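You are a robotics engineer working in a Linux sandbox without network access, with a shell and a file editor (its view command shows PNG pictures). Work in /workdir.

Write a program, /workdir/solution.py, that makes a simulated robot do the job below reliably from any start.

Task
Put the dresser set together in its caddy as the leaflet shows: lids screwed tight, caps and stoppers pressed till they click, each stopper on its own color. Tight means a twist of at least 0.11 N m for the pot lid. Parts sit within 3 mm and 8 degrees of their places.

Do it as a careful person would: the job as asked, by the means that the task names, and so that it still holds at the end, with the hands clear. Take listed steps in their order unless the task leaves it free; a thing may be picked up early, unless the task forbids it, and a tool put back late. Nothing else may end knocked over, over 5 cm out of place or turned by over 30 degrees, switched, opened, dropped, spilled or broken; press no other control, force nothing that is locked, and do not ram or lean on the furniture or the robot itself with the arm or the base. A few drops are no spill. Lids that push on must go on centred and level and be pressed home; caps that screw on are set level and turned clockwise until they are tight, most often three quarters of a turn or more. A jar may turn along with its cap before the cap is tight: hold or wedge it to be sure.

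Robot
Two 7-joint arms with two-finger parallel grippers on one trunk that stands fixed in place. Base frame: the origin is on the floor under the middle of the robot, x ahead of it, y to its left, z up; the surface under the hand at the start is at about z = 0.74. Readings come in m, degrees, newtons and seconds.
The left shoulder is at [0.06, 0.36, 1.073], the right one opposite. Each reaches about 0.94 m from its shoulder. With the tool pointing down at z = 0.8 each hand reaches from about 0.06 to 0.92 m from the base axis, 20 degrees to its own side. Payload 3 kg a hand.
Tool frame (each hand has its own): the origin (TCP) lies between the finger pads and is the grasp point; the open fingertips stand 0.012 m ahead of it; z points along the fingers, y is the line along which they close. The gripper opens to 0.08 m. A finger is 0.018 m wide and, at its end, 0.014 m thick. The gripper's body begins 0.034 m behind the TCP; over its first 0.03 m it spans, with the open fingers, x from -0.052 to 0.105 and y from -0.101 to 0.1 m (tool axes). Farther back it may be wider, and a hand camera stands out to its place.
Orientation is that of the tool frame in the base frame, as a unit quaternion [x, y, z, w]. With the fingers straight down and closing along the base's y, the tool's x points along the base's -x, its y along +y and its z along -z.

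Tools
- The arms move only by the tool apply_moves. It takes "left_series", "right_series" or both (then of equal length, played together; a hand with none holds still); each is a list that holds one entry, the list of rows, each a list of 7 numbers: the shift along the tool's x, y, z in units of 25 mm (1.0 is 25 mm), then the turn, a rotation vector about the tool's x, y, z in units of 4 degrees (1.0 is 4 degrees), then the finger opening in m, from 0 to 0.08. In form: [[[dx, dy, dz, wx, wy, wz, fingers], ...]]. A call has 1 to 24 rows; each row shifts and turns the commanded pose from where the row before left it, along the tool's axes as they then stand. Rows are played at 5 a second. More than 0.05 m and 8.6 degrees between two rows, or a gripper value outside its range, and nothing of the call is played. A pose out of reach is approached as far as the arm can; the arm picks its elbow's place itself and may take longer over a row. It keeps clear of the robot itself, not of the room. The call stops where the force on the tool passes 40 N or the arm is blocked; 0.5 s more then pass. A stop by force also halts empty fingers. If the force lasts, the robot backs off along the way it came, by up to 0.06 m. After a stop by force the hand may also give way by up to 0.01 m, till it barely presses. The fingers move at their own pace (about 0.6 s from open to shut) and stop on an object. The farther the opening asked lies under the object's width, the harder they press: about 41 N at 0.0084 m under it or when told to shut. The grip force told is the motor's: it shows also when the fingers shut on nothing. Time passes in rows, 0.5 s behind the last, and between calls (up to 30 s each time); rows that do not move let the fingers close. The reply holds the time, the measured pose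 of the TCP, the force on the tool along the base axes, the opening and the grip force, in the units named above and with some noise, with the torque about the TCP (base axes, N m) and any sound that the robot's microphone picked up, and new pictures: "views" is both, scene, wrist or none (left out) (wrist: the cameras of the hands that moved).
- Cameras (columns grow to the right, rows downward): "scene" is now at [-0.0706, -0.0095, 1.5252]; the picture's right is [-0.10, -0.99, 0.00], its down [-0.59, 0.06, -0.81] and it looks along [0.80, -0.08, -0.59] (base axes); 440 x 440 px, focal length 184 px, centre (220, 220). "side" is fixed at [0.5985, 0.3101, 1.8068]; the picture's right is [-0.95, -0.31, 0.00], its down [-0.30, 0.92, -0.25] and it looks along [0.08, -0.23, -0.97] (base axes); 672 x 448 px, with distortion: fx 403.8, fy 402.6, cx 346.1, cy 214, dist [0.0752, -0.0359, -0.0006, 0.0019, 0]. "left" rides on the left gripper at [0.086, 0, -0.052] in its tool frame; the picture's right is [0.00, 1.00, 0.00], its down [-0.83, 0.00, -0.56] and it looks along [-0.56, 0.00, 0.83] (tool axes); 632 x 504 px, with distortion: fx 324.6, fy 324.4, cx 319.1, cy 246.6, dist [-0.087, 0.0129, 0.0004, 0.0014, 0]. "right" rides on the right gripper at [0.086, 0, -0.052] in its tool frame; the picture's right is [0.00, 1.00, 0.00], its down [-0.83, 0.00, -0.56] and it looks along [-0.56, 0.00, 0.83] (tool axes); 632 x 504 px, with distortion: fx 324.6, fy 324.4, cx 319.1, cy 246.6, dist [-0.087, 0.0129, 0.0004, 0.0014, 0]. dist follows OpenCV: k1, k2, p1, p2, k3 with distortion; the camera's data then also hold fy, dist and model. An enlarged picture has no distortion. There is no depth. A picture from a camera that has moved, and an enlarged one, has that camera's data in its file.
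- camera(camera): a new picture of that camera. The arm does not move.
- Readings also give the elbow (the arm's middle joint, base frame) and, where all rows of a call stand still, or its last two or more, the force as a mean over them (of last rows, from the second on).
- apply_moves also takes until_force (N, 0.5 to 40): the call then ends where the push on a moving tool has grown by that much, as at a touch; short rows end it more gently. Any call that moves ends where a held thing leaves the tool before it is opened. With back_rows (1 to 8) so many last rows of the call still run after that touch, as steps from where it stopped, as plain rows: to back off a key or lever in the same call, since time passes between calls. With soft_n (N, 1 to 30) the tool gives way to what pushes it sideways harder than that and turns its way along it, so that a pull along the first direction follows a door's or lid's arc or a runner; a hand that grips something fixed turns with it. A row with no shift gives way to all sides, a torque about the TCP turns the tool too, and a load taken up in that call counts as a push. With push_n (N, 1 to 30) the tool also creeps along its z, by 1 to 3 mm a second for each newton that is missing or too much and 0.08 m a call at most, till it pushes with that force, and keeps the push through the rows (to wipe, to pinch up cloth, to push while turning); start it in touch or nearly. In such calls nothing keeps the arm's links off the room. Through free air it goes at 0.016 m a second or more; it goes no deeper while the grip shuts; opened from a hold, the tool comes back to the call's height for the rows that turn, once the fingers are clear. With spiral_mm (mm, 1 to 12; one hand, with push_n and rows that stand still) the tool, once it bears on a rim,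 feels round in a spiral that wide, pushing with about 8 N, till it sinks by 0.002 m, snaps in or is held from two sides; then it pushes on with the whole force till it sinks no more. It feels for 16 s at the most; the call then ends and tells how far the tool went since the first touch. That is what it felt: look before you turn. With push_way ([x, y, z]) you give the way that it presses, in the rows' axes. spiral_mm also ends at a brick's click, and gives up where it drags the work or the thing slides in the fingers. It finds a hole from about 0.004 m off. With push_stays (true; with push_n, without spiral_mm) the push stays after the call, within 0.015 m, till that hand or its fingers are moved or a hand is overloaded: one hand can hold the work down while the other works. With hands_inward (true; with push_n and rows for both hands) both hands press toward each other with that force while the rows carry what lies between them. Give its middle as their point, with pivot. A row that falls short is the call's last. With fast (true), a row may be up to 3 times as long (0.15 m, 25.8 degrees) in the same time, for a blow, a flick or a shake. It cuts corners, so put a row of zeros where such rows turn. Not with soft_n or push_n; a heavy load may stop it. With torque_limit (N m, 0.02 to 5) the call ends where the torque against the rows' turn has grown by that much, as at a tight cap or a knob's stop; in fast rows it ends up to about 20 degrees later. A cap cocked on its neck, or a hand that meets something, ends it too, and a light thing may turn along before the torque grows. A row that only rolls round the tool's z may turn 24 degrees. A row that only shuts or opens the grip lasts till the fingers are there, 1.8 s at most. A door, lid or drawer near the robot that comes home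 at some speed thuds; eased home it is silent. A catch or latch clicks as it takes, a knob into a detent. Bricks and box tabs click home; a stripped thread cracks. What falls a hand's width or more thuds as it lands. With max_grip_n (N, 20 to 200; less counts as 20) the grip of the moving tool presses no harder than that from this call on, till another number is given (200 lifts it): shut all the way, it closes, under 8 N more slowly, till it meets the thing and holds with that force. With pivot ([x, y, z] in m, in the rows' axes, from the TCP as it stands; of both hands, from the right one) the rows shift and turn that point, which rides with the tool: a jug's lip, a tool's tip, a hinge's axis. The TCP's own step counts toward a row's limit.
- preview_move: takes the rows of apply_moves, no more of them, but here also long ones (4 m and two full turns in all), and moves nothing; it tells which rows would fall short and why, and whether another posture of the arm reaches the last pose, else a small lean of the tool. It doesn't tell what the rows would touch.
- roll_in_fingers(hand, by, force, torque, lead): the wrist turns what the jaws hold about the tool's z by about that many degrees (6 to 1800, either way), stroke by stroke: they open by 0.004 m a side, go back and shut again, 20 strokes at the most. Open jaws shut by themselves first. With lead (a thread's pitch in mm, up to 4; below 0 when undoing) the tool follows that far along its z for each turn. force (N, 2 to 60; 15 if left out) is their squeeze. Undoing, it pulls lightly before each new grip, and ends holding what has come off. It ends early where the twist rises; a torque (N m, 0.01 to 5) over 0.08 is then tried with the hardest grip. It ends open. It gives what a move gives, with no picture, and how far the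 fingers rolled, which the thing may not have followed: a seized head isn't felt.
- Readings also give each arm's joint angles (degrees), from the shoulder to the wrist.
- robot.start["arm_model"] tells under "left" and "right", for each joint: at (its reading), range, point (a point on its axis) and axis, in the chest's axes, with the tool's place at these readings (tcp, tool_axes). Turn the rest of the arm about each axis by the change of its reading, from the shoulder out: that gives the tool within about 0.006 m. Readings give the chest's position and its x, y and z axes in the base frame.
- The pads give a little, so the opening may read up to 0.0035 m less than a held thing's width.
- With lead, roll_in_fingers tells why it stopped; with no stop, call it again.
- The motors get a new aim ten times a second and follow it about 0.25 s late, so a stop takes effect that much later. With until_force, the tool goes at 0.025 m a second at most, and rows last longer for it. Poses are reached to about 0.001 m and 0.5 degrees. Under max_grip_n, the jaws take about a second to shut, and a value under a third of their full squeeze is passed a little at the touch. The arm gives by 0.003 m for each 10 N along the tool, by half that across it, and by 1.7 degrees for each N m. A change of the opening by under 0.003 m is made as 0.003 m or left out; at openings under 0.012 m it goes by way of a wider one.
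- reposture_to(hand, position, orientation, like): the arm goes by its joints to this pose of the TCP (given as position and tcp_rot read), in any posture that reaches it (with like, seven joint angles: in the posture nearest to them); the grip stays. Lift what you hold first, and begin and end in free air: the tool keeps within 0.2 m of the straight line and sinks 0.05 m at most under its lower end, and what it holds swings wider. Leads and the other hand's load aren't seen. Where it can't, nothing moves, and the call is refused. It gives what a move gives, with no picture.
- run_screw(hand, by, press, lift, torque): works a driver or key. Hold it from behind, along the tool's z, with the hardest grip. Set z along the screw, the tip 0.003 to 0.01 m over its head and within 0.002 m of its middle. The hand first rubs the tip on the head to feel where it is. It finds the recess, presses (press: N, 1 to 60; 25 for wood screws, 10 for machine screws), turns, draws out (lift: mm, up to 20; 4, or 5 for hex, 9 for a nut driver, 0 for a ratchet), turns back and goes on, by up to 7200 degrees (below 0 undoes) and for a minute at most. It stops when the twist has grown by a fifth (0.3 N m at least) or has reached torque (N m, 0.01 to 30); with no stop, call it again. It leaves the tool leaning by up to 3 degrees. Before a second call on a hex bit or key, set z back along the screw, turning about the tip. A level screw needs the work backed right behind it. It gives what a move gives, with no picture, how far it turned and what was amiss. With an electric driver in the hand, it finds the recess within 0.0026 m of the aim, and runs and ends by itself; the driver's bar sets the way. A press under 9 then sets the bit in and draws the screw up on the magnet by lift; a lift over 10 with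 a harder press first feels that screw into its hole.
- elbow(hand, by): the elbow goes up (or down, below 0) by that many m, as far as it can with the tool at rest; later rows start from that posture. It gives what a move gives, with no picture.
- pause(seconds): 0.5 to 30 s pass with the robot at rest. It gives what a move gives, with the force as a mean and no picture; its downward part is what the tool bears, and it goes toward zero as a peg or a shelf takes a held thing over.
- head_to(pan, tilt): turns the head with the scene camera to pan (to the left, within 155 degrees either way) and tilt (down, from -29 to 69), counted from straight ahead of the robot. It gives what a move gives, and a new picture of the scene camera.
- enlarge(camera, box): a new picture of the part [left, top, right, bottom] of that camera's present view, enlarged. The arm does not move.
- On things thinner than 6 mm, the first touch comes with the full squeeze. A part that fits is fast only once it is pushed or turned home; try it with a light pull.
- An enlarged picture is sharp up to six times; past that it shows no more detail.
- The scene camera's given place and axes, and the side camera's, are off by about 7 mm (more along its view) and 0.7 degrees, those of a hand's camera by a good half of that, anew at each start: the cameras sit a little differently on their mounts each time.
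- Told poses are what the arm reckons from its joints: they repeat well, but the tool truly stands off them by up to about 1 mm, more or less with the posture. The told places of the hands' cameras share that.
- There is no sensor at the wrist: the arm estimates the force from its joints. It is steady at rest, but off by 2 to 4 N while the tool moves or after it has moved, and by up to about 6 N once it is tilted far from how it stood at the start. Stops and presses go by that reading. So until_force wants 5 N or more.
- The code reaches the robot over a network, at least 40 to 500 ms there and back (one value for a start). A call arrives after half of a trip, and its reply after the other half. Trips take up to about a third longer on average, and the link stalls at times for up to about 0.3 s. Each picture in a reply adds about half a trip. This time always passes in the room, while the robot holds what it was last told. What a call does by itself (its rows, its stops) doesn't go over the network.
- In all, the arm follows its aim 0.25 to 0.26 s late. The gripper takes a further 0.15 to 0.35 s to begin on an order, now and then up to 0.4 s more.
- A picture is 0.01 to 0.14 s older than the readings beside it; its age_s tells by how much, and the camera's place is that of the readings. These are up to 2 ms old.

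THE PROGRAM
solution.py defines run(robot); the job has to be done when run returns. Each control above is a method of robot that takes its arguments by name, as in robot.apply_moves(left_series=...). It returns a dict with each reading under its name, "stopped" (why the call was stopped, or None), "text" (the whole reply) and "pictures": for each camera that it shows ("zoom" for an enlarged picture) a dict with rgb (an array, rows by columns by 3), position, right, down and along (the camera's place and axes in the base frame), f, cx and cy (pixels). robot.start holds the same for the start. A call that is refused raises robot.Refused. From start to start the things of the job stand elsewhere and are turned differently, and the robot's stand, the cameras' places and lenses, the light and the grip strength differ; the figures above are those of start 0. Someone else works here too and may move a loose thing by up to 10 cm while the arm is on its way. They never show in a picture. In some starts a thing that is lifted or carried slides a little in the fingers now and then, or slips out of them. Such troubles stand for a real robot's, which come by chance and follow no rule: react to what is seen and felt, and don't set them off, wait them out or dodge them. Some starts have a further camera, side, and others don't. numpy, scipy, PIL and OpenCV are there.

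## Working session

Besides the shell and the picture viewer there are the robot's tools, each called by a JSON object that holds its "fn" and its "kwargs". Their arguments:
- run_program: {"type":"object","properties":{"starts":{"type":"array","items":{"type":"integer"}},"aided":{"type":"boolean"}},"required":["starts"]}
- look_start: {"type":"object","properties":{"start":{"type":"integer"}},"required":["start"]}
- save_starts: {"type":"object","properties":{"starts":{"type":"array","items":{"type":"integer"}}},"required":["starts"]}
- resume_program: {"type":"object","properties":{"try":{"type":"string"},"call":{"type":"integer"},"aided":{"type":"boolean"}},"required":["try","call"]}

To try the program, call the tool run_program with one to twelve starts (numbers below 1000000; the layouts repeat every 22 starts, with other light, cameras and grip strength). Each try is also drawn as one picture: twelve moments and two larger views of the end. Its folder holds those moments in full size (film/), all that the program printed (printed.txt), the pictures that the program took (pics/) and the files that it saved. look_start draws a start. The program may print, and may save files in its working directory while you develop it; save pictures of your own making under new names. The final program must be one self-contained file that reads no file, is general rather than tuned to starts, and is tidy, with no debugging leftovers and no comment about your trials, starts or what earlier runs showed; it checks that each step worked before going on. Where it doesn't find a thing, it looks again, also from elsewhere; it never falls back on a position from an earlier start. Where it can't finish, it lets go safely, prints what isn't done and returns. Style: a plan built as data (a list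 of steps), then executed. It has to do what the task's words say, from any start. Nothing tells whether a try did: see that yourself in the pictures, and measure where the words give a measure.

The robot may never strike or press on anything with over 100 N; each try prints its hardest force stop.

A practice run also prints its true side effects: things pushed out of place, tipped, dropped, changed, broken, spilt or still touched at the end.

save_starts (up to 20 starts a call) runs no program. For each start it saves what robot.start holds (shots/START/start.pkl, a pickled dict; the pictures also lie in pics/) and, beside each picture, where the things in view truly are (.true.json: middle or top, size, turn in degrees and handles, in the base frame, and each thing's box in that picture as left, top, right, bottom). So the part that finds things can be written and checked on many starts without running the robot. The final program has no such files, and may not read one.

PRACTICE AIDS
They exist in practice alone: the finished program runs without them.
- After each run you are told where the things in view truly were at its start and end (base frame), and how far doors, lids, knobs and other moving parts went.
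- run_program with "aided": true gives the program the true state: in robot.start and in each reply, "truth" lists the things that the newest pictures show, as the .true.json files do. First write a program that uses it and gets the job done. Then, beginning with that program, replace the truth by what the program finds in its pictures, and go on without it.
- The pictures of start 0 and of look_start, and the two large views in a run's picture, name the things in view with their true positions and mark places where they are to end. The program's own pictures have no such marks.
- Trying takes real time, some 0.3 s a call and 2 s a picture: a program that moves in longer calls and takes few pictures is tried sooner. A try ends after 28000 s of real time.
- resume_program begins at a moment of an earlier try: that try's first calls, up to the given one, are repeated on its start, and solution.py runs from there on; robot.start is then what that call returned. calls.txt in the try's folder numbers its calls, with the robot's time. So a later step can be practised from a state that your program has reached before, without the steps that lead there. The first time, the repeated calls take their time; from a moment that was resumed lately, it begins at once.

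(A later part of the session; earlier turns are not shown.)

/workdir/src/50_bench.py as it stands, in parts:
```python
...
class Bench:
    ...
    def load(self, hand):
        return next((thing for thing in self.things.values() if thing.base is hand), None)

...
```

View /workdir/view/l1.png

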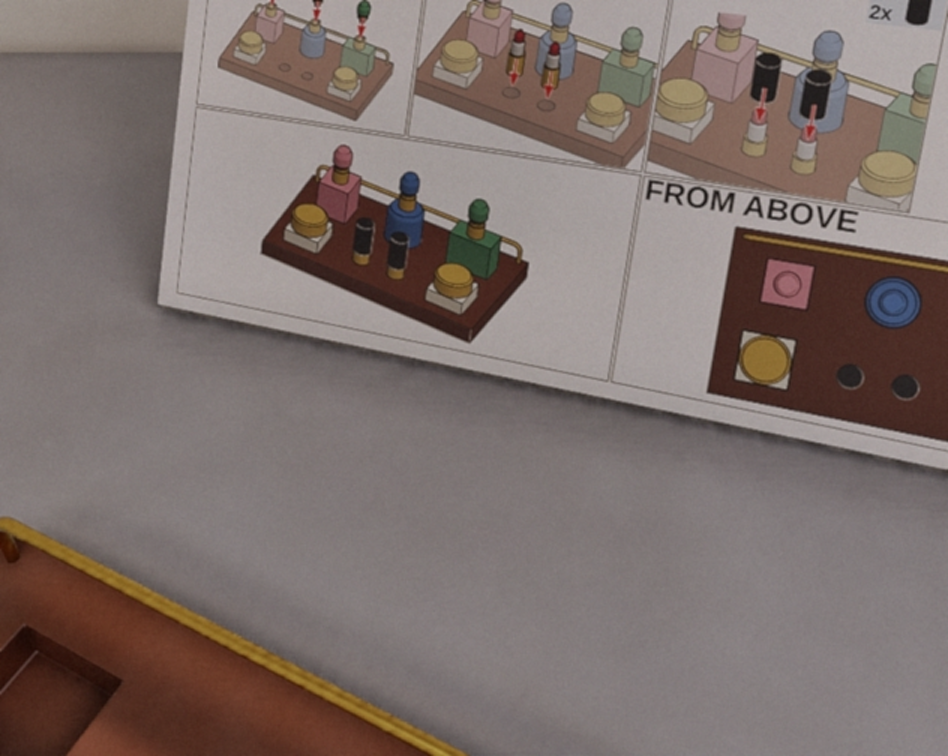

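```bash
cd /workdir && cat runs/009_start6/log.txt | cut -c1-300 | sed -n 70,140p; cat runs/009_start6/printed.txt; python -c "
import json
d=json.load(open('shots/6/pics/000_right.true.json')) if __import__('os').path.exists('shots/6/pics/000_right.true.json') else None
print(str(d)[:2500])"; ls shots/6 shots/6/pics
```

```text
    [43] t=128.2 right (869.7,-258.9,757.7|-164.9,165.8) F[0.2 0.1 1.3] T[1.6 0.7 1.7]e-1 g51.0/0.1 j7 3.8 []
    [44] t=129.9 right (869.6,-259.0,757.6|-164.9,165.8) F[0.2 0.1 1.1] T[1.6 0.7 1.7]e-1 g41.9/25.2 j7 3.8 []
    [45] t=133.9 right (665.9,32.8,832.5|-64.4,165.6) F[ 0.9 -0.3 -0.7] T[1.6 0.3 1.6]e-1 g41.9/25.0 j7 -67.6 []
    view 23 right call 45 t=133.9 tool (665.9,32.8,832.5|-64.4,165.7)
      held d=[ 0.51 -0.02 -1.21] rot=[-0.04 -1.76  0.01] -> (666.3,32.4,815.9|100.5,1.9) seen 0.75 edges 0.93 paint 0.58
      follow caddy True d=[-0.1   0.23  0.3 ] -> (737.7,-34.2,740.2|-64.9,0.0) seen 0.30 edges 0.96 paint 0.72
      follow left pot True d=[ 0.54 -0.53  0.  ] -> (666.7,33.4,748.5|24.9,0.0) seen 0.83 edges 0.89 paint 0.06
    [46] t=135.9 right (666.0,33.6,810.3|-64.9,167.5) F[-0.5  1.4  1.3] T[-0.8  0.3  1.9]e-1 g41.9/25.1 j7 -66.2 []
    [47] t=136.7 right (666.0,33.5,810.1|-64.9,167.5) F[-0.3  1.3  1.3] T[-0.8  0.5  1.9]e-1 g41.9/25.6 j7 -66.1 []
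    view 24 right call 47 t=136.7 tool (666.0,33.5,810.1|-64.9,167.6)
      held d=[-0.05 -0.02  0.04] rot=[ 0.   -0.01 -0.  ] -> (666.6,32.7,793.5|100.0,0.0) seen 0.75 edges 0.93 paint 0.52
      follow caddy True d=[ 0.03 -0.17 -0.05] -> (737.8,-34.3,740.2|-65.0,0.0) seen 0.29 edges 0.97 paint 0.72
      follow left pot True d=[-0.17  0.31  0.  ] -> (666.6,33.6,748.5|24.6,0.0) seen 0.40 edges 0.93 paint 0.02
    [48] t=137.8 right (666.1,34.5,810.0|-65.5,167.5) F[-0.4  1.1  0.8] T[-1.1 -1.   1.1]e-1 g41.9/24.9 j7 -65.6 []
    [49] t=138.6 right (666.1,34.4,810.1|-65.5,167.5) F[-0.5  1.2  0.9] T[-1.1 -1.1  1. ]e-1 g41.9/25.6 j7 -65.6 []
    view 25 right call 49 t=138.6 tool (666.1,34.4,810.1|-65.4,167.6)
      held d=[-0.04  0.    0.02] rot=[-0.01  0.    0.  ] -> (666.7,33.6,793.5|99.5,0.0) seen 0.75 edges 0.93 paint 0.51
      follow caddy True d=[ 0.   -0.07  0.03] -> (737.8,-34.4,740.2|-65.0,0.0) seen 0.29 edges 0.98 paint 0.70
      follow left pot True d=[ 0.   -0.04  0.  ] -> (666.6,33.5,748.5|24.7,0.0) seen 0.41 edges 0.97 paint 0.02
    [50] t=140.9 right (666.1,34.6,800.4|-65.5,167.5) F[0.3 1.4 0.6] T[0.4 0.  1. ]e-1 g41.9/24.9 j7 -65.8 ['stopped in row 7 (right hand): UF']
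  LOWERED short 6.33 xy [0.02 0.28]
    [51] t=142.1 right (666.1,34.6,800.4|-65.5,167.5) F[-0.1  1.3  0.5] T[0.4 0.  1.1]e-1 g41.9/24.6 j7 -65.8 []
    [52] t=143.6 right (666.1,34.6,800.5|-65.5,167.5) F[0.  1.5 0.4] T[0.1 0.  1.1]e-1 g49.9/0.1 j7 -65.8 []
    [53] t=145.0 right (666.1,34.5,860.6|-65.5,167.5) F[-0.2  0.4 -0.8] T[ 0.1 -1.3  1.2]e-1 g49.9/0.1 j7 -65.9 []
    [54] t=145.8 right (666.0,34.8,860.4|-65.5,167.5) F[-0.3  0.5 -0.8] T[-0.1 -1.3  1.2]e-1 g49.9/0.0 j7 -65.9 []
    view 26 right call 54 t=145.8 tool (666.0,34.8,860.4|-65.4,167.5)
  AFTER (0.2,0.4,34.5|75.0,0.0) 0.97
    [55] t=147.5 right (666.8,33.1,869.4|-80.5,179.9) F[ 0.8  0.3 -0.3] T[0.9 1.3 1.6]e-1 g49.9/0.0 j7 -46.6 []
    view 27 right call 55 t=147.5 tool (666.8,33.1,869.4|-80.5,179.8)
      follow caddy True d=[-0.07 -0.22  0.03] -> (737.7,-34.6,740.2|-65.0,0.0) seen 0.45 edges 0.99 paint 0.80
      follow left pot True d=[-0.13  1.24  0.  ] -> (666.5,34.6,748.5|24.9,0.0) seen 0.12 edges 1.00 paint 0.21
      follow left lid True d=[ 0.29 -1.35  0.  ] -> (666.8,33.2,783.9|99.9,0.0) seen 1.00 edges 0.93 paint 0.77
    [56] t=148.7 right (666.6,34.0,843.6|-79.8,179.7) F[1.4 0.5 0.6] T[1.6 2.1 1.2]e-1 g49.9/0.0 j7 -46.7 []
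    [57] t=151.1 right (666.7,33.1,798.8|-80.3,179.8) F[ 0.  -0.1  2.2] T[ 1.2 -0.9  2.8]e-1 g49.9/0.0 j7 -45.3 []
    [58] t=153.1 right (666.9,32.4,798.6|-80.3,179.6) F[ 0.  -0.8  1.9] T[1.4 0.  1.7]e-1 g42.1/24.9 j7 -45.5 []
--- screwing by rows
    [59] t=154.7 right (667.0,32.4,798.6|-80.3,179.6) F[-0.3 -0.9  4.3] T[1.4 0.2 1.7]e-1 g42.1/24.3 j7 -45.6 []
    [60] t=156.5 right (666.0,33.0,797.9|-128.6,179.5) F[-3.4 -2.2  5.9] T[ 1.7  1.4 -0.4]e-1 g42.1/25.4 j7 -1.0 []
    [61] t=157.4 right (665.5,33.1,797.9|-133.8,179.7) F[0.9 0.1 1.6] T[0.1 1.5 0.9]e-1 g42.1/24.9 j7 4.0 ['stopped in row 2 (right hand): the torque grew by the amount asked; the commanded pose is now the measured one']
--- roll
    [62] t=196.7 right (667.2,33.1,794.3|153.2,179.7) F[0.3 0.2 0.4] T[0.  0.9 1.6]e-1 g64.6/0.0 j7 62.9 ['fingers rolled: 442.0', 'strokes: 5', 'stopped: the twist at the wrist rose to the torque asked for']
    [63] t=197.6 right (667.2,33.1,794.3|153.2,179.7) F[0.4 0.2 0.4] T[0.  0.8 1.7]e-1 g64.6/0.1 j7 62.9 []
    [64] t=198.6 right (667.2,33.1,794.3|153.2,179.7) F[0.4 0.2 0.3] T[0.  0.9 1.7]e-1 g72.5/0.1 j7 62.9 []
    [65] t=200.0 right (666.4,33.0,854.1|153.2,179.7) F[-0.1  1.4  0. ] T[-0.8 -1.4  0.3]e-1 g72.5/0.0 j7 62.6 []
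    [66] t=200.8 right (666.6,33.1,854.3|153.2,179.7) F[-0.2  1.4  0.2] T[-0.9 -1.5  0.2]e-1 g72.5/0.1 j7 62.6 []
    view 28 right call 66 t=200.8 tool (666.6,33.1,854.3|153.2,179.6)
  AFTER (-1.2,-0.2,29.6|74.9,0.0) 0.98
===== pink bottle
  ROUTE pink bottle left cost 0.5 h 45 w 38.0 pick (755.2,232.1,785.0|-110.7,180.0) place (731.7,56.4,793.2|-155.0,180.0) last True
    [67] t=205.7 right (400.3,-505.2,1003.9|-179.9,179.7) F[1.3 0.4 0.4] T[1.3 2.9 1.6]e-1 g72.5/0.0 j7 -14.9 []
    [68] t=209.2 left (755.0,232.0,854.1|-110.8,179.9) F[ 1.  -1.  -0.8] T[-0.6 -0.1  1.4]e-1 g45.7/0.0 j7 89.9 []
    view 29 left call 68 t=209.2 tool (755.0,232.0,854.1|-110.7,179.9)
      follow pink bottle False d=[0. 0. 0.] -> (755.2,232.1,740.0|-20.7,0.0) seen 1.00 edges 0.26 paint 0.06
  MISHAP [68] the pink bottle isn't where it was
{'time_s': 0.0, 'things': [{'name': 'dresser caddy', 'centre': [0.737, -0.034, 0.764], 'size': [0.27, 0.15, 0.048], 'yaw': -65.0, 'tilt': 0, 'foot_top_z': [0.74, 0.788], 'box': [390, 189, 590, 339]}, {'name': 'scent bottle', 'centre': [0.755, 0.232, 0.775], 'size': [0.038, 0.038, 0.071], 'yaw': -111.0, 'tilt': 0, 'foot_top_z': [0.74, 0.811], 'box': [623, 263, 661, 307]}, {'name': 'scent bottle', 'centre': [0.758, 0.297, 0.775], 'size': [0.042, 0.042, 0.071], 'yaw': -94.0, 'tilt': 0, 'foot_top_z': [0.74, 0.811]}, {'name': 'scent bottle', 'centre': [0.837, 0.189, 0.775], 'size': [0.05, 0.028, 0.071], 'yaw': -127.0, 'tilt': 0, 'foot_top_z': [0.74, 0.811], 'box': [579, 300, 627, 347]}, {'name': 'cream pot', 'centre': [0.583, 0.182, 0.76], 'size': [0.044, 0.044, 0.04], 'yaw': -104.0, 'tilt': 0, 'foot_top_z': [0.74, 0.78], 'box': [649, 171, 660, 191]}, {'name': 'open lipstick', 'centre': [0.642, -0.267, 0.773], 'size': [0.019, 0.019, 0.059], 'yaw': -66.0, 'tilt':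 0, 'foot_top_z': [0.744, 0.803], 'box': [332, 205, 348, 232]}, {'name': 'cream pot', 'centre': [0.666, 0.375, 0.76], 'size': [0.044, 0.044, 0.04], 'yaw': -76.0, 'tilt': 0, 'foot_top_z': [0.74, 0.78]}, {'name': 'open lipstick', 'centre': [0.659, -0.307, 0.773], 'size': [0.019, 0.019, 0.059], 'yaw': -66.0, 'tilt': 0, 'foot_top_z': [0.744, 0.803], 'box': [301, 216, 316, 245]}, {'name': 'bottle stopper', 'centre': [0.633, -0.397, 0.765], 'size': [0.022, 0.022, 0.04], 'yaw': -66.0, 'tilt': 0, 'foot_top_z': [0.745, 0.785], 'box': [226, 200, 246, 221]}, {'name': 'bottle stopper', 'centre': [0.593, -0.306, 0.765], 'size': [0.022, 0.022, 0.04], 'yaw': -66.0, 'tilt': 0, 'foot_top_z': [0.745, 0.785], 'box': [299, 169, 319, 192]}, {'name': 'bottle stopper', 'centre': [0.613, -0.351, 0.765], 'size': [0.022, 0.022, 0.04], 'yaw': -66.0, 'tilt': 0, 'foot_top_z': [0.745, 0.785], 'box': [262, 185, 281, 207]}, {'name': 'pot lid', 'centre': [0.869, -0.259, 0.748], 'size': [0.043, 0.043, 0.017], 'yaw': -113.0, 'tilt': 0, 'foot_top_z': [0.74, 0.757], 'box': [327, 316, 352, 340]}, {'name': 'lipstick cap', 'centre': [0.677, -0.348, 0.763], 'size': [0.021, 0.021, 0.038], 'yaw': -66.0, 'tilt': 0, 'foot_top_z': [0.744, 0.782], 'box': [269, 228, 288, 252]}, {'name': 'pot lid', 'centre': [0.812, -0.352, 0.748], 'size': [0.043, 0.043, 0.017], 'yaw': -101.0, 'tilt': 0, 'foot_top_z': [0.74, 0.757], 'box': [269, 290, 297, 316]}, {'name': 'lipstick cap', 'centre': [0.695, -0.388, 0.763], 'size': [0.021, 0.021, 0.038], 'yaw': -66.0, 'til
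shots/6:
pics
start.pkl

shots/6/pics:
000_left.json
000_left.png
000_left.true.json
000_right.json
000_right.png
000_right.true.json
000_scene.json
000_scene.png
000_scene.true.json
000_side.json
000_side.png
000_side.true.json
```

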